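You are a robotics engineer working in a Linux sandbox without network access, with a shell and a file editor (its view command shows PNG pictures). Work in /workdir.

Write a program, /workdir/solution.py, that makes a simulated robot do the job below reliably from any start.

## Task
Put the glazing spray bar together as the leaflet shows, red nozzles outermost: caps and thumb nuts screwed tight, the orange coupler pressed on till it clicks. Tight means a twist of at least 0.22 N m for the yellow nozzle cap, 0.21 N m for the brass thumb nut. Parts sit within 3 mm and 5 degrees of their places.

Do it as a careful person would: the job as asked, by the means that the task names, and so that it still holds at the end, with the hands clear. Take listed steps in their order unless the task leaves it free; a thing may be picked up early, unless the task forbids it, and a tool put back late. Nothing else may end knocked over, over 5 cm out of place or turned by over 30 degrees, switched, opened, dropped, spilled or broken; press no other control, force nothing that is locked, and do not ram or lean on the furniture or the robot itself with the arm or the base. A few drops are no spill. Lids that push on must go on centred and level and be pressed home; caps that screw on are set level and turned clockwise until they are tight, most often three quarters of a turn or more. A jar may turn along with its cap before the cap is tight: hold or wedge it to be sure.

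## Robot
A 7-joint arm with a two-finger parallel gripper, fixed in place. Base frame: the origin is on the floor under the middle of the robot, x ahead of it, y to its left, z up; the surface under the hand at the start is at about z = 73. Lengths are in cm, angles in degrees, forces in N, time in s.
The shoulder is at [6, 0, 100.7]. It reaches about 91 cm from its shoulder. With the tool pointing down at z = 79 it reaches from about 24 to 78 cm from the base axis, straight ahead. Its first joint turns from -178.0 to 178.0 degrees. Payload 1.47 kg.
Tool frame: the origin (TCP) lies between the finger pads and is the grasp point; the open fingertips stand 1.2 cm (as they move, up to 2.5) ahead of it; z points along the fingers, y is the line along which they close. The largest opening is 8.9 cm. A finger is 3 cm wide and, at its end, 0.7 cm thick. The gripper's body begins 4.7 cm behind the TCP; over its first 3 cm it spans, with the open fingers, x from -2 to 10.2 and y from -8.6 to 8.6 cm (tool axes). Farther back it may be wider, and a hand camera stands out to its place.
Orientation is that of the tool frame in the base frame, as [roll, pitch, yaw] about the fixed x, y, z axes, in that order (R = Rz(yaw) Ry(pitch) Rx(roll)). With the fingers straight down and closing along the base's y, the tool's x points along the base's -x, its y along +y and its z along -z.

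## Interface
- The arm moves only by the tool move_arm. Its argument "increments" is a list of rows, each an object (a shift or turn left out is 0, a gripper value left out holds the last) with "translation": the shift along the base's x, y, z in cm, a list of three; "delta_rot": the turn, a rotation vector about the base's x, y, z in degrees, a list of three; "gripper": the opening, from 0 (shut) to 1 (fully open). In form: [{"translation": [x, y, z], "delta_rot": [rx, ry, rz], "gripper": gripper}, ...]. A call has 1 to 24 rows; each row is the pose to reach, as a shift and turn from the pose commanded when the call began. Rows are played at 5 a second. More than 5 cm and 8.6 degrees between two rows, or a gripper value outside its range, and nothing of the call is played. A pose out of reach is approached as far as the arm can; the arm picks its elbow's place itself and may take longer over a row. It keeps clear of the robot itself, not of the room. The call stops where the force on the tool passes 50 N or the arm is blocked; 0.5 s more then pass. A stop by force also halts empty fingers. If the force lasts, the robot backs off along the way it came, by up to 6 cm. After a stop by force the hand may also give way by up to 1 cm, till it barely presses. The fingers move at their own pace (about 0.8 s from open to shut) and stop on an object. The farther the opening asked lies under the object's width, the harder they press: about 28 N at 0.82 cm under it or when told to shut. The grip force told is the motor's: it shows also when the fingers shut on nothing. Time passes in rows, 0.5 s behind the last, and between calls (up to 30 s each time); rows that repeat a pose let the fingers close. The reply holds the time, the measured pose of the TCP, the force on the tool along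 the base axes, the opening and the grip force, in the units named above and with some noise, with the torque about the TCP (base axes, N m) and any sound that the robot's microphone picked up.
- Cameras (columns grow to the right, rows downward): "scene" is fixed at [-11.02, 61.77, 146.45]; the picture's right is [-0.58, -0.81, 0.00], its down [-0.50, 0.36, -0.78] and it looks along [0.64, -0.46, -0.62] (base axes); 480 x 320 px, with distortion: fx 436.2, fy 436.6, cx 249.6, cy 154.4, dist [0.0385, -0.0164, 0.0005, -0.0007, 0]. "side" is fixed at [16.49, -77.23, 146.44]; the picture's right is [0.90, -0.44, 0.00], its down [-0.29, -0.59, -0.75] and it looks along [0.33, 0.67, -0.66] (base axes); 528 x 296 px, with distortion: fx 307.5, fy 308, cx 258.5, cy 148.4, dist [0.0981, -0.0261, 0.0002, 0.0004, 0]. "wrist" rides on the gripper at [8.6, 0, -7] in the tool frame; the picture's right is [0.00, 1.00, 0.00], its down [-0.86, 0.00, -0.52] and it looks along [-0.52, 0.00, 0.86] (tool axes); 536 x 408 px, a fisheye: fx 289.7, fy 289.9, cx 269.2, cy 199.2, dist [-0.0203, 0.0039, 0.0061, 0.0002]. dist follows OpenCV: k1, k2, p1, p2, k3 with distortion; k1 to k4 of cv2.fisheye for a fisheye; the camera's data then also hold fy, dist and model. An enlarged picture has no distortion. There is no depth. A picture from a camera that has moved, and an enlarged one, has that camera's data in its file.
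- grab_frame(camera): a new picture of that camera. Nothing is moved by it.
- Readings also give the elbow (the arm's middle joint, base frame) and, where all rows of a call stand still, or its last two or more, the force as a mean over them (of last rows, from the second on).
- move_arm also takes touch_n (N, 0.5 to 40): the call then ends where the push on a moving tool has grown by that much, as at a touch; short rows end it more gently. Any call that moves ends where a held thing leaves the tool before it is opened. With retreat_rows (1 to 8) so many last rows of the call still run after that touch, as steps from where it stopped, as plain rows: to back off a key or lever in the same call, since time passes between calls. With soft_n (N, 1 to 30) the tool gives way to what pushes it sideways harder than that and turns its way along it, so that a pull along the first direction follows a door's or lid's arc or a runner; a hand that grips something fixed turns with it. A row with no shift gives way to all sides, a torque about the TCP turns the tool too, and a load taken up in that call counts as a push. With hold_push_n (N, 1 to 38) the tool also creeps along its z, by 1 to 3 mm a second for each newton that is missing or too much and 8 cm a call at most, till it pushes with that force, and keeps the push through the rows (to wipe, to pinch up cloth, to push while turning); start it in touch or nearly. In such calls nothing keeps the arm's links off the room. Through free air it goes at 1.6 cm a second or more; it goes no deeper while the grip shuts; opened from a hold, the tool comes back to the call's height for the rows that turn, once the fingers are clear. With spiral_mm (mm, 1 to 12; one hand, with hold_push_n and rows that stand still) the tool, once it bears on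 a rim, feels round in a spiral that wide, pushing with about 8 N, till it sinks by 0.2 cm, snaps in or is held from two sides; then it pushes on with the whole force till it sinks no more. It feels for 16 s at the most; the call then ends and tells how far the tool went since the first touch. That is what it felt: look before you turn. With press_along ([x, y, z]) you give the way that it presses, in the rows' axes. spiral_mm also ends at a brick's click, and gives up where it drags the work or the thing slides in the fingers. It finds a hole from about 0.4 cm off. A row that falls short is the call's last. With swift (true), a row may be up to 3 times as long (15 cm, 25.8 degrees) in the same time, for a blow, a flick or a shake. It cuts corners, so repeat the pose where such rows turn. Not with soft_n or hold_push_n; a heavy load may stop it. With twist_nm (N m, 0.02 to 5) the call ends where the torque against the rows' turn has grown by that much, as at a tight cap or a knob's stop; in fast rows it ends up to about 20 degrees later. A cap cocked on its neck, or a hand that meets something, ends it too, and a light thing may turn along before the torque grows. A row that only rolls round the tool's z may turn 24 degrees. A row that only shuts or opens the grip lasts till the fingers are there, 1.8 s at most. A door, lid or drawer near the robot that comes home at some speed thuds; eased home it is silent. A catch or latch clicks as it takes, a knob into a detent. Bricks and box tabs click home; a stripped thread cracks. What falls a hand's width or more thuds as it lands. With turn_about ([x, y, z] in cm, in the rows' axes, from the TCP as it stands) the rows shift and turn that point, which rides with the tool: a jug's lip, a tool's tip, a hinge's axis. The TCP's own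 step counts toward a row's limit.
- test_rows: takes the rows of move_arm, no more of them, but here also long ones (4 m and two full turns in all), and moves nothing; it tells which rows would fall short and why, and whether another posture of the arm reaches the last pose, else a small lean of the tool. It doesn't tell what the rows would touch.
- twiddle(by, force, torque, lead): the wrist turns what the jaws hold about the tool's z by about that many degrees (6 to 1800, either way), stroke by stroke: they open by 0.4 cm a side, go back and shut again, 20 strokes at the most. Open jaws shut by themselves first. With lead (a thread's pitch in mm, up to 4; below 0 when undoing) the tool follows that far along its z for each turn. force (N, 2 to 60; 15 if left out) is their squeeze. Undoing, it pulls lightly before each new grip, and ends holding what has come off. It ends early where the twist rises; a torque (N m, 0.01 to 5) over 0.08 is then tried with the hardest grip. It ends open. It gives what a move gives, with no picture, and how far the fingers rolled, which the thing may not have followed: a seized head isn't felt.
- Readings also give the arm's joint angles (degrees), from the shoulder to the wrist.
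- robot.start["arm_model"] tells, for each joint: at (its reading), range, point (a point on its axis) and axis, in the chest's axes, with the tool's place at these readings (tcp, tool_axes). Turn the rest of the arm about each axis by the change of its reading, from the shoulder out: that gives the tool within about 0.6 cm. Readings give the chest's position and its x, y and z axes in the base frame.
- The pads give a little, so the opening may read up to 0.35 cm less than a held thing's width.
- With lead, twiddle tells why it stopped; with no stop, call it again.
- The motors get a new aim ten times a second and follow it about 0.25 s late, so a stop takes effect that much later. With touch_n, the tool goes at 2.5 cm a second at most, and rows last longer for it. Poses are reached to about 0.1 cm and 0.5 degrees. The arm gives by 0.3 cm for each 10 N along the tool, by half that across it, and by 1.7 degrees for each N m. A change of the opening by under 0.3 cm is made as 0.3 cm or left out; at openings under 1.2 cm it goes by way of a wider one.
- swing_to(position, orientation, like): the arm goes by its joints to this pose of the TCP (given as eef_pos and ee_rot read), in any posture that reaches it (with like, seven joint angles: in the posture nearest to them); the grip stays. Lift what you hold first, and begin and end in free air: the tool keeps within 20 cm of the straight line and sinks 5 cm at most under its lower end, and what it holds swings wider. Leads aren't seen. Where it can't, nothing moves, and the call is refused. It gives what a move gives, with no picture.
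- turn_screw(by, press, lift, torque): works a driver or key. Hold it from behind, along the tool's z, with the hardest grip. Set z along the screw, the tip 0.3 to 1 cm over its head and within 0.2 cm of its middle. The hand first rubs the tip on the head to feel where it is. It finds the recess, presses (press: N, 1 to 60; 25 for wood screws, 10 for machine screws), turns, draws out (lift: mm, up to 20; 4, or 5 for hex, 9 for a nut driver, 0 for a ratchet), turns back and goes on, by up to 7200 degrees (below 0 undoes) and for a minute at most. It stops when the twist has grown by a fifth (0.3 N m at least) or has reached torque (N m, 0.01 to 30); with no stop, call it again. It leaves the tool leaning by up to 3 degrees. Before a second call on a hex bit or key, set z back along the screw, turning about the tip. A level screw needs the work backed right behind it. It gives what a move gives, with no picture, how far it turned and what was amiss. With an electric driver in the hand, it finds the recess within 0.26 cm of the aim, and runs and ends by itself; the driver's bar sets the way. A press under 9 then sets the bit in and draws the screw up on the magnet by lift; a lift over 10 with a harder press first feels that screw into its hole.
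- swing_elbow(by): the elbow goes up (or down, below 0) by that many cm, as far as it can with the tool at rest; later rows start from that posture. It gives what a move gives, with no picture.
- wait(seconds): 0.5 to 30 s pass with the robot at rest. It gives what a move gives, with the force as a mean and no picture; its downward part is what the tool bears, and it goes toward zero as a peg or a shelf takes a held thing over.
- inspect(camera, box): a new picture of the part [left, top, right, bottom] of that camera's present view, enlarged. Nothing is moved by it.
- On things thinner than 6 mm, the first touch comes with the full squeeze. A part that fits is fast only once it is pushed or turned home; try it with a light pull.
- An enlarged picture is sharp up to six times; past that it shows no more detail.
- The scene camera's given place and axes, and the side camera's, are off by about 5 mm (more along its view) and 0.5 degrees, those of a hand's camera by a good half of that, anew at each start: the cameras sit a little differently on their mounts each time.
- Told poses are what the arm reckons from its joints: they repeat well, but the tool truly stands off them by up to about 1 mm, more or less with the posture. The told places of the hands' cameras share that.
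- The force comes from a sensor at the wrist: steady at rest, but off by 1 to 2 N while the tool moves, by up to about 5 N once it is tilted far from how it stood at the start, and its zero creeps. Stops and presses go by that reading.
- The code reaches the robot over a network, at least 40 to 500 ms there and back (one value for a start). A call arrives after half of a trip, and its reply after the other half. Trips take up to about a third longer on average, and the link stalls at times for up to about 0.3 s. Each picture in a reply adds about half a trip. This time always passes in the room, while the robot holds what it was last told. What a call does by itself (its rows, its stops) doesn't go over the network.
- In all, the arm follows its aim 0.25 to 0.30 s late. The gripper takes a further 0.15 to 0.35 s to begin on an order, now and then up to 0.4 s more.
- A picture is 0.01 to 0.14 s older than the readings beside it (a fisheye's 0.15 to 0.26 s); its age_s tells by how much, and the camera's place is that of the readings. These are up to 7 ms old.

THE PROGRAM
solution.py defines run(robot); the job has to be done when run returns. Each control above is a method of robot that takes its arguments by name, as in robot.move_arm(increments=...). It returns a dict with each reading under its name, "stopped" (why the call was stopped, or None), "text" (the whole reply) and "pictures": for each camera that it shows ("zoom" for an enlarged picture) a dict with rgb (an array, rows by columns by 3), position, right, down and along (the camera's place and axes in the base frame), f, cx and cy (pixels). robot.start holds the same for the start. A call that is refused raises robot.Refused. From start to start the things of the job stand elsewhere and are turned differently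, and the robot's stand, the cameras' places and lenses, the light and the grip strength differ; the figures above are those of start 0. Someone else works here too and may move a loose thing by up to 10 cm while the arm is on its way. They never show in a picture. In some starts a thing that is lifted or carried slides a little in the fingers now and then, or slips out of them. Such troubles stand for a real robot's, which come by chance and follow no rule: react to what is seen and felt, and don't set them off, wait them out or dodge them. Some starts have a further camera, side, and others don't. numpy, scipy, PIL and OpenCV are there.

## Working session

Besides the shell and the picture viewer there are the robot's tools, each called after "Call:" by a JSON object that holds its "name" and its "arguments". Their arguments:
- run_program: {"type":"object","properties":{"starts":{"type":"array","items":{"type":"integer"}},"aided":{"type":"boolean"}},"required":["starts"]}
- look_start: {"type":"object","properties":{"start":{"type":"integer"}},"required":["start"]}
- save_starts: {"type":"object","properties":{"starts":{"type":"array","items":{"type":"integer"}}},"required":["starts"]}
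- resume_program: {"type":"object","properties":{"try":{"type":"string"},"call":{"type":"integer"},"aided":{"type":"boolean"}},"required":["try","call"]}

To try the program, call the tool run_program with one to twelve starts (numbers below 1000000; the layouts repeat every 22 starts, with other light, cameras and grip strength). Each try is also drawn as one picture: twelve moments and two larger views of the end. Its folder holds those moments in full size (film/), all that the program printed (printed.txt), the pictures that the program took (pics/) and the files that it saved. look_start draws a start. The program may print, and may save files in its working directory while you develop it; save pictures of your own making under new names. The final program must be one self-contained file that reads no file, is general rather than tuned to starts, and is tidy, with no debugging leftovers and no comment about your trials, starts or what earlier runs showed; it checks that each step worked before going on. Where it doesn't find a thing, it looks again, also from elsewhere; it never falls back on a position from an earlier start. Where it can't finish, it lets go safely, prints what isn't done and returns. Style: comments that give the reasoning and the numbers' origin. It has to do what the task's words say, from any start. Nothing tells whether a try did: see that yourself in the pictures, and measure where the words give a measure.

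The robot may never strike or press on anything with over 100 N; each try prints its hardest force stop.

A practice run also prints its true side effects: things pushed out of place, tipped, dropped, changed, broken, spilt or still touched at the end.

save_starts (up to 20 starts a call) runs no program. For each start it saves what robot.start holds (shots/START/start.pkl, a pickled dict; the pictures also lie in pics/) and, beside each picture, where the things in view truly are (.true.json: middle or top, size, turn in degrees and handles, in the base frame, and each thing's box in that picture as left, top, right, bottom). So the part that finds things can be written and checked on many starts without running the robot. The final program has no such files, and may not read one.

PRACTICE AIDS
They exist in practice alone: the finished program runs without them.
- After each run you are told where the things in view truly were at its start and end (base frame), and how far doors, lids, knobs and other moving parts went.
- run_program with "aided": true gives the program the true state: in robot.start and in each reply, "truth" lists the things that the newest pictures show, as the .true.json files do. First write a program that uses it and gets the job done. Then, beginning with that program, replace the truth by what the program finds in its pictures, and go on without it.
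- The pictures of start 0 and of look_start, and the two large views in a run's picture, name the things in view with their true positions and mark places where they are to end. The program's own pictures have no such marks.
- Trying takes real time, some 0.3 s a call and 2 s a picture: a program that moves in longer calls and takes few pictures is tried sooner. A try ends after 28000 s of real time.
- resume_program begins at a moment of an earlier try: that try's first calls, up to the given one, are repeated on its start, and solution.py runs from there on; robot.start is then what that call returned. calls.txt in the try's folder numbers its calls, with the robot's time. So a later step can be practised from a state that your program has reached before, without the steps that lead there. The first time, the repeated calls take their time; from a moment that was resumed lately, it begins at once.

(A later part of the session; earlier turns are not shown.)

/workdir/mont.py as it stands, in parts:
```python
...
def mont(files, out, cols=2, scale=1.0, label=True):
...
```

```bash
cd /workdir && ls && cat build.py && for f in src/*.py; do echo "=== $f"; cat $f; done
```

```text
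build.py
dev
mont.py
pics
runs
shots
solution.py
src
start0
tmp
import sys,glob
# python3 build.py [extra files...]  -> solution.py
src=''.join(open(f).read() for f in sorted(glob.glob('/workdir/src/s*.py')))
for f in sys.argv[1:]: src+='\n\n'+open(f).read()
open('/workdir/solution.py','w').write(src); compile(src,'solution.py','exec'); print(len(src.splitlines()),'lines')
=== src/s0_head.py
"""Puts the glazing spray bar together in the leaflet's order."""

from functools import cached_property

import cv2
import numpy as np
from scipy.optimize import least_squares
from scipy.spatial.transform import Rotation
=== src/s1_math.py


# ---------------------------------------------------------------- small maths

UP = np.array([0.0, 0.0, 1.0])


def unit(v):
    return v / max(np.linalg.norm(v), 1e-12)


def wrap(angle):
    return (angle + 180.0) % 360.0 - 180.0


def heading(v):
    return np.degrees(np.arctan2(v[1], v[0]))


def level(angle):
    """The horizontal unit vector with this heading."""
    return np.array([np.cos(np.radians(angle)), np.sin(np.radians(angle)), 0.0])


def turn(vector):
    """Rotation matrix of a rotation vector in degrees."""
    return cv2.Rodrigues(np.radians(np.asarray(vector, float)))[0]


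def turn_vector(matrix):
    return Rotation.from_matrix(matrix).as_rotvec(degrees=True)


def angle_between(a, b):
    return np.degrees(np.arctan2(np.linalg.norm(np.cross(a, b)), np.dot(a, b)))


def swing(a, b):
    """The least rotation that takes direction a to direction b."""
    axis = np.cross(a, b)
    if np.linalg.norm(axis) < 1e-9:
        axis = np.cross(a, [0.6, 0.8, 0.0])
    return turn(unit(axis) * angle_between(a, b))


def across(a, b):
    """Horizontal distance."""
    return float(np.hypot(a[0] - b[0], a[1] - b[1]))


class Pose:
    """A frame: origin p and axes R. A part's z runs up its axis from its foot."""

    def __init__(self, p, R=None):
        self.p = np.array(p, float)
        self.R = np.eye(3) if R is None else np.array(R, float)

    def __mul__(self, other):
        return Pose(self.p + self.R @ other.p, self.R @ other.R)

    def inverse(self):
        return Pose(-self.R.T @ self.p, self.R.T)

    def outer(self, points):
        return np.asarray(points, float) @ self.R.T + self.p

    def inner(self, points):
        return (np.asarray(points, float) - self.p) @ self.R

    def shifted(self, by):
        return Pose(self.p + by, self.R)

    def at(self, height):
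        return self.p + height * self.axis

    @property
    def axis(self):
        return self.R[:, 2]

    @property
    def tilt(self):
        return angle_between(self.axis, UP)

    @property
    def yaw(self):
        return heading(self.R[:, 0])


def flat(p, yaw=0.0):
    return Pose(p, turn(UP * yaw))


def hand_axes(yaw, lean=0.0):
    """Fingers down, camera towards heading yaw. lean > 0 tips the camera's side down."""
    return turn(UP * yaw) @ np.diag([1.0, -1.0, -1.0]) @ turn([0.0, -lean, 0.0])
=== src/s2_shapes.py


# ---------------------------------------------------------------- shapes

def circle(radius, height, centre=(0.0, 0.0), start=0.0, end=360.0):
    """Points and tangents along a level arc."""
    count = max(6, int((end - start) / 360 * (24 + 30 * radius)))
    t = np.radians(start + (end - start) * (np.arange(count) + 0.5) / count)
    c, s = np.cos(t), np.sin(t)
    return (np.c_[centre[0] + radius * c, centre[1] + radius * s, 0 * t + height],
            np.c_[-s, c, 0 * t])


def segment(a, b, pitch=0.14):
    """Points and tangents along a straight edge."""
    a, b = np.array(a, float), np.array(b, float)
    count = max(2, int(np.linalg.norm(b - a) / pitch))
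    t = (np.arange(count)[:, None] + 0.5) / count
    return a + t * (b - a), np.tile(unit(b - a), (count, 1))


def joined(pieces):
    return np.vstack([p[0] for p in pieces]), np.vstack([p[1] for p in pieces])


class Turned:
    """A turned part. section is its outline as (radius, height) corners, going up the
    outside and down the bore; a corner with a third entry shows no clean edge."""

    CELL = 0.01

    def __init__(self, section, more=(), ribbed=()):
        self.section = np.array([c[:2] for c in section], float)
        self.radius, self.height = self.section.max(0)
        self.rims = joined([circle(*c) for c in section if len(c) == 2] + list(more))
        self.walls = [(a, b) for a, b in zip(self.section, self.section[1:])
                      if b[1] - a[1] > 0.25 and a[1] not in ribbed]
        cells = np.round(self.section / self.CELL).astype(np.int32)
        body = cv2.fillPoly(np.zeros(cells.max(0)[::-1] + 3, np.uint8), [cells], 1)
        self.body = cv2.erode(body, np.ones((5, 5), np.uint8))

    def edges(self, eye):
        """The rims, and the lines where the walls turn away from the eye."""
        pieces = [self.rims]
        for (r0, h0), (r1, h1) in self.walls:
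            cosine = (r0 + (r1 - r0) / (h1 - h0) * (eye[2] - h0)) / (np.hypot(*eye[:2]) + 1e-9)
            if abs(cosine) < 0.9:
                for sign in (-1, 1):
                    out = level(heading(eye) + sign * np.degrees(np.arccos(cosine)))
                    pieces.append(segment(r0 * out + h0 * UP, r1 * out + h1 * UP))
        return joined(pieces)

    def hides(self, points, eye):
        way = eye - points
        way /= np.linalg.norm(way, axis=1, keepdims=True)
        steps = np.r_[0.04:0.4:0.04, 0.4:9.0:0.12]
        path = points[:, None] + way[:, None] * steps[None, :, None]
        cells = np.dstack([np.hypot(path[..., 0], path[..., 1]), path[..., 2]]) / self.CELL
        return sample(self.body, cells, True).any(1)
=== src/s3_view.py


# ---------------------------------------------------------------- pictures

def sample(image, uv, nearest=False):
    """The image's values at pixel places uv (any leading shape); zero outside."""
    points = uv.reshape(-1, 2).astype(np.float32)
    count = len(points)
    grid = np.pad(points, ((0, -count % 1024), (0, 0))).reshape(-1, 1024, 2)
    out = cv2.remap(image, grid, None, cv2.INTER_NEAREST if nearest else cv2.INTER_LINEAR)
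    return out.reshape((-1,) + image.shape[2:])[:count].reshape(uv.shape[:-1] + image.shape[2:])


class View:
    """One picture with its camera. mount is the correction to the told camera pose."""

    def __init__(self, picture, mount=None):
        self.rgb = np.asarray(picture["rgb"])
        self.size = np.array(self.rgb.shape[1::-1])
        axes = np.array([picture["right"], picture["down"], picture["along"]], float).T
        left, _, right = np.linalg.svd(axes)
        self.told = Pose(picture["position"], left @ right)
        self.camera = self.told * mount if mount else self.told
        self.f = np.array([picture["f"], picture.get("fy", picture["f"])], float)
        self.centre = np.array([picture["cx"], picture["cy"]], float)
        self.dist = np.array(picture.get("dist", np.zeros(5)), float)
        self.fisheye = picture.get("model") == "fisheye"

    def bend(self, r):
        """Radial distortion factor; the tangential terms are worth under 0.3 px."""
        k = self.dist if self.fisheye else self.dist[[0, 1, 4]]
        return 1.0 + sum(c * r ** (2 * i + 2) for i, c in enumerate(k))

    def project(self, points):
        v = self.camera.inner(points)
        off = np.maximum(np.hypot(v[..., 0], v[..., 1]), 1e-9)
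        if self.fisheye:
            r = np.minimum(np.arctan2(off, v[..., 2]), 1.5)
        else:
            r = np.minimum(off / np.maximum(v[..., 2], 1e-6), 1.5 if self.dist.any() else 50.0)
        return v[..., :2] * (r * self.bend(r) / off)[..., None] * self.f + self.centre

    def ray(self, uv):
        v = (np.asarray(uv, float) - self.centre) / self.f
        bent = r = max(np.linalg.norm(v), 1e-9)
        for _ in range(6):
            r = bent / self.bend(r)
        angle = r if self.fisheye else np.arctan(r)
        return self.camera.R @ np.append(v / bent * np.sin(angle), np.cos(angle))

    def on_level(self, uv, z):
        d = self.ray(uv)
        return self.camera.p + d * (z - self.camera.p[2]) / min(d[2], -1e-3)

    def holds(self, uv, margin=0.0):
        return ((uv >= margin) & (uv <= self.size - 1 - margin)).all(-1)

    def scale(self, point):
        """Pixels per cm at this point."""
        return self.f[0] / np.linalg.norm(point - self.camera.p)

    @cached_property
    def tones(self):
        """Log colours: an edge is then as strong in shadow as in full light."""
        return np.log(cv2.GaussianBlur(self.rgb.astype(np.float32), (0, 0), 1.1) + 20.0)

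    @cached_property
    def edge_field(self):
        """Each pixel's edge direction as a doubled angle, its length 0 to 1 by contrast."""
        soft = cv2.GaussianBlur(self.tones, (0, 0), 1.3)
        gx, gy = cv2.Sobel(soft, -1, 1, 0) / 8, cv2.Sobel(soft, -1, 0, 1) / 8
        field = np.dstack([(gx * gx - gy * gy).sum(2), (2 * gx * gy).sum(2)])
        return field / (np.linalg.norm(field, axis=2, keepdims=True) + FAINT_EDGE ** 2)


# ---------------------------------------------------------------- fitting a shape to edges

# A step of about 8 % in brightness, spread by the blur, has this slope in log colour per
# pixel. It is some three times what the grain gives.
FAINT_EDGE = 0.02


def visible_edges(view, shape, pose, screens):
    """The shape's edge points that the camera can see, in its own frame, with their tangents."""
    eye = pose.inner(view.camera.p)
    points, tangents = shape.edges(eye)
    world = pose.outer(points)
    seen = view.holds(view.project(world), 4) & ~shape.hides(points, eye)
    for other, where in screens:
        seen &= ~other.hides(where.inner(world), where.inner(view.camera.p))
    return points[seen], tangents[seen]


def drawn(view, pose, points, tangents):
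    uv = view.project(pose.outer(points))
    step = view.project(pose.outer(points + 0.01 * tangents)) - uv
    step /= np.linalg.norm(step, axis=1, keepdims=True) + 1e-12
    return uv, np.c_[step[:, 1], -step[:, 0]]


def nearest_edges(view, uv, normals, reach):
    """How far along each normal the best edge lies, and its strength."""
    steps = np.arange(-reach - 1.0, reach + 1.01, 0.5)
    line = uv[:, None] + normals[:, None] * steps[None, :, None]
    side = 1.5 * normals[:, None, ::-1] * [1, -1]
    tones = sum(sample(view.tones, line + k * side) for k in (-1, 0, 1)) / 3
    slope = np.linalg.norm(tones[:, 2:] - tones[:, :-2], axis=2) * view.holds(line[:, 1:-1], 2)
    peak = (slope[:, 1:-1] >= slope[:, :-2]) & (slope[:, 1:-1] > slope[:, 2:])
    merit = peak * np.sqrt(slope[:, 1:-1]) * np.exp(-0.5 * (steps[2:-2] / (0.7 * reach)) ** 2)
    row, best = np.arange(len(uv)), merit.argmax(1) + 1
    a, b, c = slope[row, best - 1], slope[row, best], slope[row, best + 1]
    offset = steps[best + 1] + 0.25 * (a - c) / np.minimum(a - 2 * b + c, -1e-9)
    found = merit.max(1) > 0
    return np.where(found, offset, reach), b * found


def slide(view, shape, pose, reach, screens=(), keep=UP):
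    """Shift the pose square to keep, by up to reach cm in the picture, onto the best edges."""
    points, tangents = visible_edges(view, shape, pose, screens)
    if len(points) < 12:
        return pose, 0.0
    thin = slice(None, None, len(points) // 130 + 1)
    uv, n = drawn(view, pose, points[thin], tangents[thin])
    doubled = np.c_[n[:, 0] ** 2 - n[:, 1] ** 2, 2 * n[:, 0] * n[:, 1]].astype(np.float32)
    middle = pose.outer(points.mean(0))
    span = np.arange(0.0, reach * view.scale(middle) + 1.0, 2.5)
    span = np.r_[-span[:0:-1], span]
    shifts = np.stack(np.meshgrid(span, span), -1).reshape(-1, 2)
    merit = np.einsum("spk,pk->s", sample(view.edge_field, uv + shifts[:, None], True), doubled)
    d = view.ray(view.project(middle) + shifts[merit.argmax()])
    moved = view.camera.p + d * ((middle - view.camera.p) @ keep) / (d @ keep)
    return pose.shifted(moved - middle), merit.max() / len(uv)


def refine(view, shape, pose, spread, prior=None, axes=None, screens=(), reaches=(7, 5, 3, 2, 2)):
    """Least-squares fit of the pose to the picture's edges.

    spread tells how far the pose may be from prior: three shifts (cm) and three turns
    (degrees) along axes. Returns the pose and the share of its edges that the picture confirms.
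    """
    prior = prior or pose
    axes = np.eye(3) if axes is None else axes
    firmness = 1.0 / np.maximum(np.array(spread, float), 1e-4) ** 2
    for reach in reaches:
        points, tangents = visible_edges(view, shape, pose, screens)
        if len(points) < 12:
            return pose, 0.0
        uv, normals = drawn(view, pose, points, tangents)
        offset, strength = nearest_edges(view, uv, normals, reach)
        goal = uv + normals * offset[:, None]
        trust = strength ** 2 / (strength ** 2 + FAINT_EDGE ** 2)
        for _ in range(3):
            world = pose.outer(points)
            uv = view.project(world)
            miss = ((goal - uv) * normals).sum(1)
            moves = [np.broadcast_to(a, world.shape) for a in axes.T]
            moves += [np.radians(np.cross(a, world - pose.p)) for a in axes.T]
            J = np.stack([((view.project(world + 1e-3 * m) - uv) * normals).sum(1) * 1e3
                          for m in moves], 1)
            # Neighbouring points err alike, so the outline counts as 16 readings of 0.3 px.
            weight = trust / (1 + (miss / (0.3 * reach)) ** 2) ** 2 * 16 / len(uv) / 0.3 ** 2
            gone = np.r_[(pose.p - prior.p) @ axes, turn_vector(pose.R @ prior.R.T) @ axes]
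            step = np.linalg.solve(J.T @ (J * weight[:, None]) + np.diag(firmness),
                                   J.T @ (weight * miss) - firmness * gone)
            pose = Pose(pose.p + axes @ step[:3], turn(axes @ step[3:]) @ pose.R)
    return pose, float(np.mean(trust * np.exp(-0.5 * (miss / 1.2) ** 2)))
=== src/s4a_table.py


# ---------------------------------------------------------------- finding things

def tints(view):
    """Each pixel's red/green and blue/green ratios and brightness, in logs, less the table's.

    The green table fills most pictures, so it cancels the light's and the camera's cast.
    """
    hue, saturation, value = cv2.split(cv2.cvtColor(view.rgb, cv2.COLOR_RGB2HSV))
    green = (hue > 48) & (hue < 92) & (saturation > 35) & (value > 35)
    tones = np.log(cv2.GaussianBlur(view.rgb.astype(np.float32), (0, 0), 0.8) + 6.0)
    if green.sum() < 200:
        return np.full_like(tones, -9.0)
    d = tones - np.median(tones[green], 0)
    return np.dstack([d[..., 0] - d[..., 1], d[..., 2] - d[..., 1], d.mean(2)])


def is_table(tint):
    return (np.hypot(tint[..., 0] - 0.02, 1.5 * tint[..., 1]) < 0.18) & (tint[..., 2] > -1.1)


def find_table(views, z, robot_at):
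    """The table as a frame in its middle, x pointing away from the robot, and its half sizes."""
    cell = 0.8
    span = np.arange(-130.0, 130.0, cell)
    grid = np.dstack(np.meshgrid(span, span) + (np.full((len(span),) * 2, z),))
    green = np.zeros(grid.shape[:2], np.uint8)
    for view in views:
        green |= sample(is_table(tints(view)).astype(np.uint8), view.project(grid), True)
    green = cv2.morphologyEx(green, cv2.MORPH_OPEN, np.ones((7, 7), np.uint8))
    count, labels, stats, _ = cv2.connectedComponentsWithStats(green)
    if count < 2:
        return None
    cells = cv2.findNonZero((labels == 1 + stats[1:, 4].argmax()).astype(np.uint8))
    middle, sides, angle = cv2.minAreaRect(cells)
    middle = np.append(span[0] + cell * np.array(middle), z)
    yaw = angle + (0 if sides[0] < sides[1] else 90)
    yaw += 0 if level(yaw) @ (middle - robot_at) > 0 else 180
    return flat(middle, yaw), cell * np.array(sorted(sides)) / 2
=== src/s5_kin.py


# ---------------------------------------------------------------- the arm's geometry

class Kinematics:
    """The arm as robot.start["arm_model"] gives it."""

    def __init__(self, start):
        model = start["arm_model"]
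        chest = Pose(start["chest position"], np.array(start["chest axes"], float).T)
        self.at = np.array(model["at"], float)
        self.limits = np.array(model["range"], float)
        self.points = chest.outer(model["point"])
        self.axes = np.array([chest.R @ unit(np.array(a, float)) for a in model["axis"]])
        self.tool = chest * Pose(model["tcp"], Rotation.from_matrix(
            np.array(model["tool_axes"], float).T).as_matrix())
        self.shoulder = self.points[1]
        self.stretch = (np.linalg.norm(self.points[3] - self.shoulder)
                        + np.linalg.norm(self.points[5] - self.points[3]))

    def forward(self, joints):
        """The tool's pose, and each joint's point and axis."""
        moved, points, axes = Pose(np.zeros(3)), [], []
        for point, axis, by in zip(self.points, self.axes, joints - self.at):
            points.append(moved.outer(point))
            axes.append(moved.R @ axis)
            R = turn(axis * by)
            moved = moved * Pose(point - R @ point, R)
        return moved * self.tool, np.array(points), np.array(axes)

    def bearing(self, point):
        return heading(point - self.shoulder)

    def roll(self, pose):
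        """The camera's heading from straight outward. Joint 7 ends near +-175 of this."""
        return wrap(heading(swing(pose.axis, -UP) @ pose.R[:, 0]) - self.bearing(pose.p))

    def solve(self, pose, spare=10.0):
        """Joints for this pose with the elbow straight up, or None.

        Holding joint 3 at zero keeps the elbow high over the table, and makes the arm's
        small errors repeat. spare (degrees) is left at each joint's end for later steps.
        """
        free = [0, 1, 3, 4, 5, 6]
        joints = np.array([self.bearing(pose.p), 20.0, 0.0, 100.0, 0.0, 60.0, -self.roll(pose)])
        for _ in range(25):
            tool, points, axes = self.forward(joints)
            miss = np.r_[pose.p - tool.p, 20 * np.radians(turn_vector(pose.R @ tool.R.T))]
            if np.linalg.norm(miss) < 0.03:
                inside = np.minimum(joints - self.limits[:, 0], self.limits[:, 1] - joints)
                bent = np.linalg.norm(points[5] - self.shoulder) < self.stretch - 0.6
                fine = inside[6] > spare and inside.min() > 4 and abs(joints[4]) < 110
                return joints if fine and bent else None
            J = np.c_[np.cross(axes, tool.p - points), 20 * axes][free].T
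            step = np.degrees(np.linalg.solve(J.T @ J + 0.5 * np.eye(6), J.T @ miss))
            joints[free] += step * min(1.0, 25.0 / np.abs(step).max())
        return None
```

```bash
cd /workdir && cat dev/lib.py dev/collect.py dev/dims.py mont.py; ls runs shots shots/0 shots/0/pics
```

```text
import sys,glob,pickle,json,time; sys.path+=['/workdir']
for _f in sorted(glob.glob('/workdir/src/s*.py')): exec(compile(open(_f).read(),_f,'exec'))
from mont import mont
def overlay(v,sh,pose,screens=(),im=None):
    im=v.rgb[...,::-1].copy() if im is None else im; P,T=visible_edges(v,sh,pose,screens)
    for u in v.project(pose.outer(P)): cv2.circle(im,tuple((u*16).round().astype(int)),16,(255,255,255) if im[int(u[1]),int(u[0])].mean()<110 else (0,0,255),-1,cv2.LINE_AA,4)
    return im
def truth(s):
    T={}
    for f in glob.glob(f'/workdir/shots/{s}/pics/*.true.json'):
        for t in json.load(open(f))['things']: T[(t['name'],tuple(t['centre']))]=t
    return list(T.values())
import pickle
def run(robot):
    K=Kinematics(robot.start); log=[]
    def go(pose):
        q=K.solve(pose)
        if q is None: print('no ik',pose.p); return None
        r=robot.swing_to(position=pose.p.tolist(),orientation=Rotation.from_matrix(pose.R).as_euler('xyz',degrees=True).tolist(),like=q.tolist())
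        return robot.wait(seconds=.5)
    def keep(tag,r,pic): log.append(dict(pic,tag=tag,r={k:v for k,v in r.items() if k not in('pictures',)}))
    table,half=find_table([View(p) for p in robot.start['pictures'].values()],73.,K.shoulder)
    pickle.dump(robot.start,open('start.pkl','wb'))
    us=[-42,-14,14,42]
    side=1 if robot.start['joint angles'][6]<0 else -1
    for roll in (90*side,-90*side):
        for u in us:
            p=table.outer([-half[0]+20,u,36]); d=p-K.shoulder; d[2]=0; p-=unit(d)*(np.linalg.norm(d)-np.clip(np.linalg.norm(d),33,56))
            r=go(Pose(p,hand_axes(table.yaw+roll)))
            if r: keep('survey',r,robot.grab_frame(camera='wrist')['pictures']['wrist'])
        us=us[::-1]
    bar=[t for t in robot.start['truth'] if 'bar' in t['name']][0]
    ring=np.array(bar['centre'])+14.1*level(bar['yaw']); ring[2]=79.1; b=K.bearing(ring); inward=-level(b)
    go(Pose(table.outer([-half[0]+15,0,30]),hand_axes(table.yaw-90*side)))
    for roll,off,lean in ((-155,[0,0,6],0),(-100,[0,0,6],0),(100,[0,0,6],0),(155,[0,0,6],0),(155,inward*8+[0,0,5],0),(155,inward*2+level(b+90)*8+[0,0,6],0),(155,inward*2-level(b+90)*8+[0,0,6],0),(155,inward*3+[0,0,20],0),(155,inward*3+[0,0,30],0),(155,inward*6+[0,0,6],22),(90,[0,0,7],-25),(90,[0,0,7],20)):
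        r=go(Pose(ring+off,hand_axes(b+roll*side,lean)))
        if not r: continue
        v=View(dict(log[0],position=np.zeros(3),right=[0,1,0],down=[-.857,0,-.516],along=[-.516,0,.857])); T=Pose(r['eef_pos'],Rotation.from_euler('xyz',r['ee_rot'],degrees=True).as_matrix())
        X=T.inner(ring)-[8.6,0,-6.9]; u=v.project(X); h=290*3/np.linalg.norm(X)
        keep('ring',r,robot.inspect(camera='wrist',box=[int(max(0,u[0]-h)),int(max(0,u[1]-h)),int(min(536,u[0]+h)),int(min(408,u[1]+h))])['pictures']['zoom'])
    sc=View(robot.start['pictures']['scene']); p=table.outer([-half[0]+22,0,24]); go(Pose(p+[0,0,6],hand_axes(K.bearing(p)+90*side)))
    for yaw,w in ((0,1),(0,.22),(90,.22)):
        y=heading(sc.camera.p-p)+yaw; y+=180*(abs(wrap(y-K.bearing(p)))>(150 if yaw==0 else 90)); go(Pose(p,hand_axes(y))); r=robot.move_arm(increments=[{'gripper':w}]); u=sc.project(p+[0,0,7]); h=sc.scale(p)*14
        try: keep('hand',r,robot.inspect(camera='scene',box=[int(max(0,u[0]-h)),int(max(0,u[1]-h)),int(min(480,u[0]+h)),int(min(320,u[1]+h))])['pictures']['zoom'])
        except robot.Refused as e: print(e)
    pickle.dump(log,open('log.pkl','wb'))
import sys,pickle; sys.path+=['.']
import numpy as np,cv2
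from functools import cached_property
from scipy.spatial.transform import Rotation
from scipy.optimize import least_squares
for f in ('s1_math','s2_shapes','s3_view'): exec(open(f'src/{f}.py').read())
from mont import mont
he=np.load('tmp/he0.npy'); M=Pose(he[:3],turn(np.degrees(he[3:])))
L=pickle.load(open('runs/004_start0/log.pkl','rb')); L3=pickle.load(open('runs/003_start0/log.pkl','rb'));L5=pickle.load(open('runs/005_start0/log.pkl','rb'))
def overlay(v,sh,pose,screens=(),k=1):
    im=cv2.resize(v.rgb[...,::-1],None,fx=k,fy=k,interpolation=cv2.INTER_CUBIC); P,T=visible_edges(v,sh,pose,screens)
    for u in v.project(pose.outer(P)): cv2.circle(im,tuple(((u*k+(k-1)/2)*16).round().astype(int)),16,(255,255,255) if im[int(u[1]*k),int(u[0]*k)].mean()<110 else (0,0,255),-1,cv2.LINE_AA,4)
    return im
x_='x'
D={
'strainer':(lambda a:[(a[0],0),(a[0],a[1],x_),(1.0,a[1]),(1.0,a[2]-a[3]),(1.0-a[3],a[2]),(a[4],a[2]),(a[5],a[6]),(a[5],1.9,x_),(0,1.9,x_),(0,0,x_)],[.65,1.7,2.7,.08,.7,.55,2.55],[(L[29],[55.3,52.4]),(L[30],[55.3,52.4])]),
'green':(lambda a:[(a[0],0),(a[0],a[1],x_),(1.0,a[1]),(1.0,a[2]),(a[3],a[2]),(a[3],a[4],x_),(a[5],a[6]),(a[7],a[6]),(a[7],0,x_)],[.45,.4,.7,.62,2.2,.5,2.4,.15],[(L[28],[38.3,16.5]),(L3[2],[46.9,-1.6])]),
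'red':(lambda a:[(a[0],0),(a[0],a[1],x_),(1.0,a[1]),(1.0,a[2]),(a[3],a[2]),(a[3],a[4],x_),(a[5],a[6]),(a[7],a[6]),(a[7],0,x_)],[.45,.4,.7,.62,1.9,.5,2.1,.15],[(L[31],[71.6,17.5])]),
'cap':(lambda a:[(a[0],0),(a[0],a[1],x_),(a[2],a[3]),(a[4],a[3]),(a[4],a[5]),(1.2,a[5],x_),(1.2,0,x_)],[1.65,2.5,1.45,2.8,.7,2.5],[(L[27],[46.2,7.3]),(L3[0],[46.2,7.3])]),
'nut':(lambda a:[(.9,0,x_),(.9,a[0],x_),(a[1],a[0]),(a[1],a[2]-.1,x_),(a[3],a[2]),(a[4],a[2]),(a[4],0,x_)],[.6,1.5,1.8,1.4,.5],[(L[24],[58.8,-48.5]),(L3[6],[58.8,-48.5])]),
'filter':(lambda a:[(a[0],0),(a[0],a[1],x_),(a[2],a[1]),(a[2],a[3]-a[4]),(a[2]-a[4],a[3]),(a[5],a[3]),(a[5],a[6]),(a[5],0.2,x_),(0,.2,x_),(0,0,x_)],[1.5,3.0,1.55,3.4,.08,1.2,3.0],[(L[26],[45.3,-10.6]),(L3[3],[45.3,-10.6])]),
'cover':(lambda a:[(a[0],.5,x_),(a[0],a[1]-.2,x_),(a[2],a[1]),(a[3],a[1],x_),(a[3],a[4]-.2,x_),(a[5],a[4]),(a[6],a[4]),(a[6],.5,x_)],[2.05,1.9,1.85,.62,3.35,.5,.38],[(L[22],[47.8,-24.8]),(L3[5],[47.8,-24.8])]),
}
def dims(name,f,a,views,poses=None,spread=(1,1,.05,.2,.2,0)):
    a=np.array(a); a0=a.copy(); V=[View(p,M) for p,_ in views]
    sh=Turned(f(a)); poses=poses or [slide(v,sh,Pose(c+[73]),.7)[0] for v,(_,c) in zip(V,views)]
    z0=[p.p[2] for p in poses]
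    for reach in (12,9,7,5,4,3,2,2):
        sh=Turned(f(a)); obs=[]
        for i,v in enumerate(V):
            poses[i],q=refine(v,sh,poses[i],spread,prior=Pose([*poses[i].p[:2],z0[i]]),reaches=(reach,))
            eye=poses[i].inner(v.camera.p); P,T=sh.edges(eye); ok=v.holds(v.project(poses[i].outer(P)),4)&~sh.hides(P,eye); P,T=P[ok],T[ok]
            uv,n=drawn(v,poses[i],P,T); o,s=nearest_edges(v,uv,n,reach); w=s**2/(s**2+.02**2)/(1+(o/(.4*reach))**2)**2
            # derivative by nearest corner interpolation
            S=sh.section; rh=np.c_[np.hypot(P[:,0],P[:,1]),P[:,2]]; A,B=S[:-1],S[1:]
            t=np.clip(((rh[:,None]-A)*(B-A)).sum(2)/(((B-A)**2).sum(1)+1e-9),0,1); k=np.linalg.norm(A+t[...,None]*(B-A)-rh[:,None],axis=2).argmin(1); t=t[np.arange(len(k)),k][:,None]
            J=[]
            for j in range(len(a)):
                b=a.copy(); b[j]+=1e-3; dS=np.array([c[:2] for c in f(b)])-S; d=dS[k]*(1-t)+dS[k+1]*t
                Q=P+np.c_[P[:,:2]/rh[:,:1]*d[:,:1],d[:,1]]; J.append(((v.project(poses[i].outer(Q))-uv)*n).sum(1)*1e3)
            Jp=np.zeros((len(P),3*len(V)))
            for j in range(3): Jp[:,3*i+j]=((v.project(poses[i].outer(P)+1e-3*np.eye(3)[j])-uv)*n).sum(1)*1e3
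            obs.append((np.c_[np.array(J).T,Jp],o,w,q))
        J=np.vstack([o[0] for o in obs]);o=np.concatenate([o[1] for o in obs]);w=np.concatenate([o[2] for o in obs])
        lam=np.r_[np.ones(len(a))*300,np.tile([1,1,3000],len(V))]; g=np.r_[a-a0,np.ravel([[0,0,p.p[2]-z] for p,z in zip(poses,z0)])]
        st=np.linalg.solve(J.T@(J*w[:,None])+np.diag(lam),J.T@(w*o)-lam*g); a=a+st[:len(a)]
        poses=[p.shifted(st[len(a)+3*i:len(a)+3*i+3]) for i,p in enumerate(poses)]
    print(name,a.round(3),[(p.p.round(2),round(o[3],2)) for p,o in zip(poses,obs)])
    return [overlay(v,Turned(f(a)),p) for v,p in zip(V,poses)]
if __name__=='__main__':
    ims=[]
    for n,(f,a,views) in D.items(): ims+=[i[60:476,60:476] for i in dims(n,f,a,views)]
    ims+=[i[60:476,60:476] for i in dims('port',lambda a:[(a[0],-1.2,x_),(a[0],-.2,x_),(a[1],0),(a[2],0),(a[3],a[4]),(a[3],-1.2,x_)],[1.15,1.0,.85,.73,-.12],[(L[10],0),(L[11],0),(L[15],0)],[Pose([57.79,-6.2,79.93]),Pose([57.88,.26,79.93]),Pose([57.98,6.74,79.93])])] if 0 else []
    mont(ims,'tmp/a.png',4,1)
import sys, cv2, numpy as np
def mont(files, out, cols=2, scale=1.0, label=True):
    ims=[cv2.imread(f) if isinstance(f,str) else f for f in files]
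    ims=[cv2.resize(i,None,fx=scale,fy=scale,interpolation=cv2.INTER_CUBIC if scale>1 else cv2.INTER_AREA) for i in ims]
    h=max(i.shape[0] for i in ims); w=max(i.shape[1] for i in ims)
    rows=(len(ims)+cols-1)//cols
    M=np.zeros((rows*h,cols*w,3),np.uint8)
    for k,i in enumerate(ims):
        if label and isinstance(files[k],str):
            cv2.putText(i,'/'.join(files[k].split('/')[-3::2])[:-4],(3,12),0,0.4,(0,255,255),1)
        M[k//cols*h:k//cols*h+i.shape[0],k%cols*w:k%cols*w+i.shape[1]]=i
    cv2.imwrite(out,M)
if __name__=='__main__':
    mont(sys.argv[4:],sys.argv[1],int(sys.argv[2]),float(sys.argv[3]))
runs:
002_start0
003_start0
004_start0
005_start0
006_start0
006_start3
006_start6
006_start8

shots:
0
1
10
11
2
3
4
5
6
7
8
9

shots/0:
pics
start.pkl

shots/0/pics:
000_scene.json
000_scene.png
000_scene.true.json
000_side.json
000_side.png
000_side.true.json
000_wrist.json
000_wrist.png
000_wrist.true.json
```

View /workdir/start0/pics/000_scene.png

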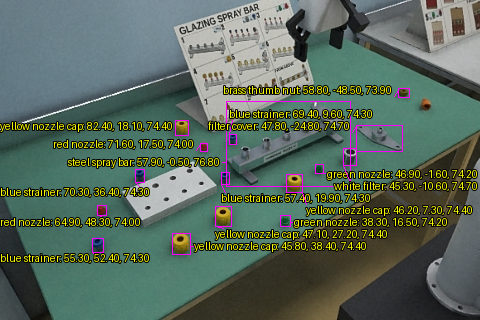

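```bash
cd /workdir && python3 -c "
import pickle,sys
sys.path+=['.']
from mont import mont
for s in (0,6):
    L=pickle.load(open(f'runs/006_start{s}/log.pkl','rb'))
    mont([l['rgb'][...,::-1].copy() for l in L if l['tag']=='survey'],f'tmp/sv{s}.png',4,0.9)
"; cat shots/0/pics/000_scene.true.json | head -c 1500; nproc; python3 -c "import cv2,scipy,numpy;print(cv2.__version__,scipy.__version__,numpy.__version__)"
```

```text
{"time_s": 0.0, "things": [{"name": "steel spray bar", "centre": [57.9, -0.5, 76.8], "size": [33.6, 14.2, 7.7], "yaw": -91.0, "tilt": 0, "foot_top_z": [73.0, 80.7], "box": [226, 101, 350, 186]}, {"name": "blue strainer", "centre": [70.3, 36.4, 74.3], "size": [2.0, 2.0, 2.7], "yaw": 7.0, "tilt": 0, "foot_top_z": [73.0, 75.7], "box": [135, 169, 144, 182]}, {"name": "red nozzle", "centre": [71.6, 17.5, 74.0], "size": [2.0, 2.0, 2.1], "yaw": -19.0, "tilt": 0, "foot_top_z": [73.0, 75.1], "box": [200, 143, 207, 151]}, {"name": "blue strainer", "centre": [57.4, 19.9, 74.3], "size": [2.0, 2.0, 2.7], "yaw": -125.0, "tilt": 0, "foot_top_z": [73.0, 75.7], "box": [221, 172, 229, 184]}, {"name": "green nozzle", "centre": [38.3, 16.5, 74.2], "size": [2.0, 2.0, 2.4], "yaw": 154.0, "tilt": 0, "foot_top_z": [73.0, 75.4], "box": [280, 215, 290, 226]}, {"name": "blue strainer", "centre": [55.3, 52.4, 74.3], "size": [2.0, 2.0, 2.7], "yaw": 43.0, "tilt": 0, "foot_top_z": [73.0, 75.7], "box": [92, 238, 103, 252]}, {"name": "green nozzle", "centre": [46.9, -1.6, 74.2], "size": [2.0, 2.0, 2.4], "yaw": 128.0, "tilt": 0, "foot_top_z": [73.0, 75.4], "box": [315, 164, 323, 173]}, {"name": "blue strainer", "centre": [69.4, 9.6, 74.3], "size": [2.0, 2.0, 2.7], "yaw": -125.0, "tilt": 0, "foot_top_z": [73.0, 75.7], "box": [229, 134, 236, 144]}, {"name": "red nozzle", "centre": [64.9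, 48.3, 74.0], "size": [2.0, 2.0, 2.1], "yaw": -91.0, "tilt": 0, "foot_top_z": [73.0, 75.1], "box": [97, 205, 106, 215]}, {"nam2
4.12.0 1.16.1 2.3.5
```

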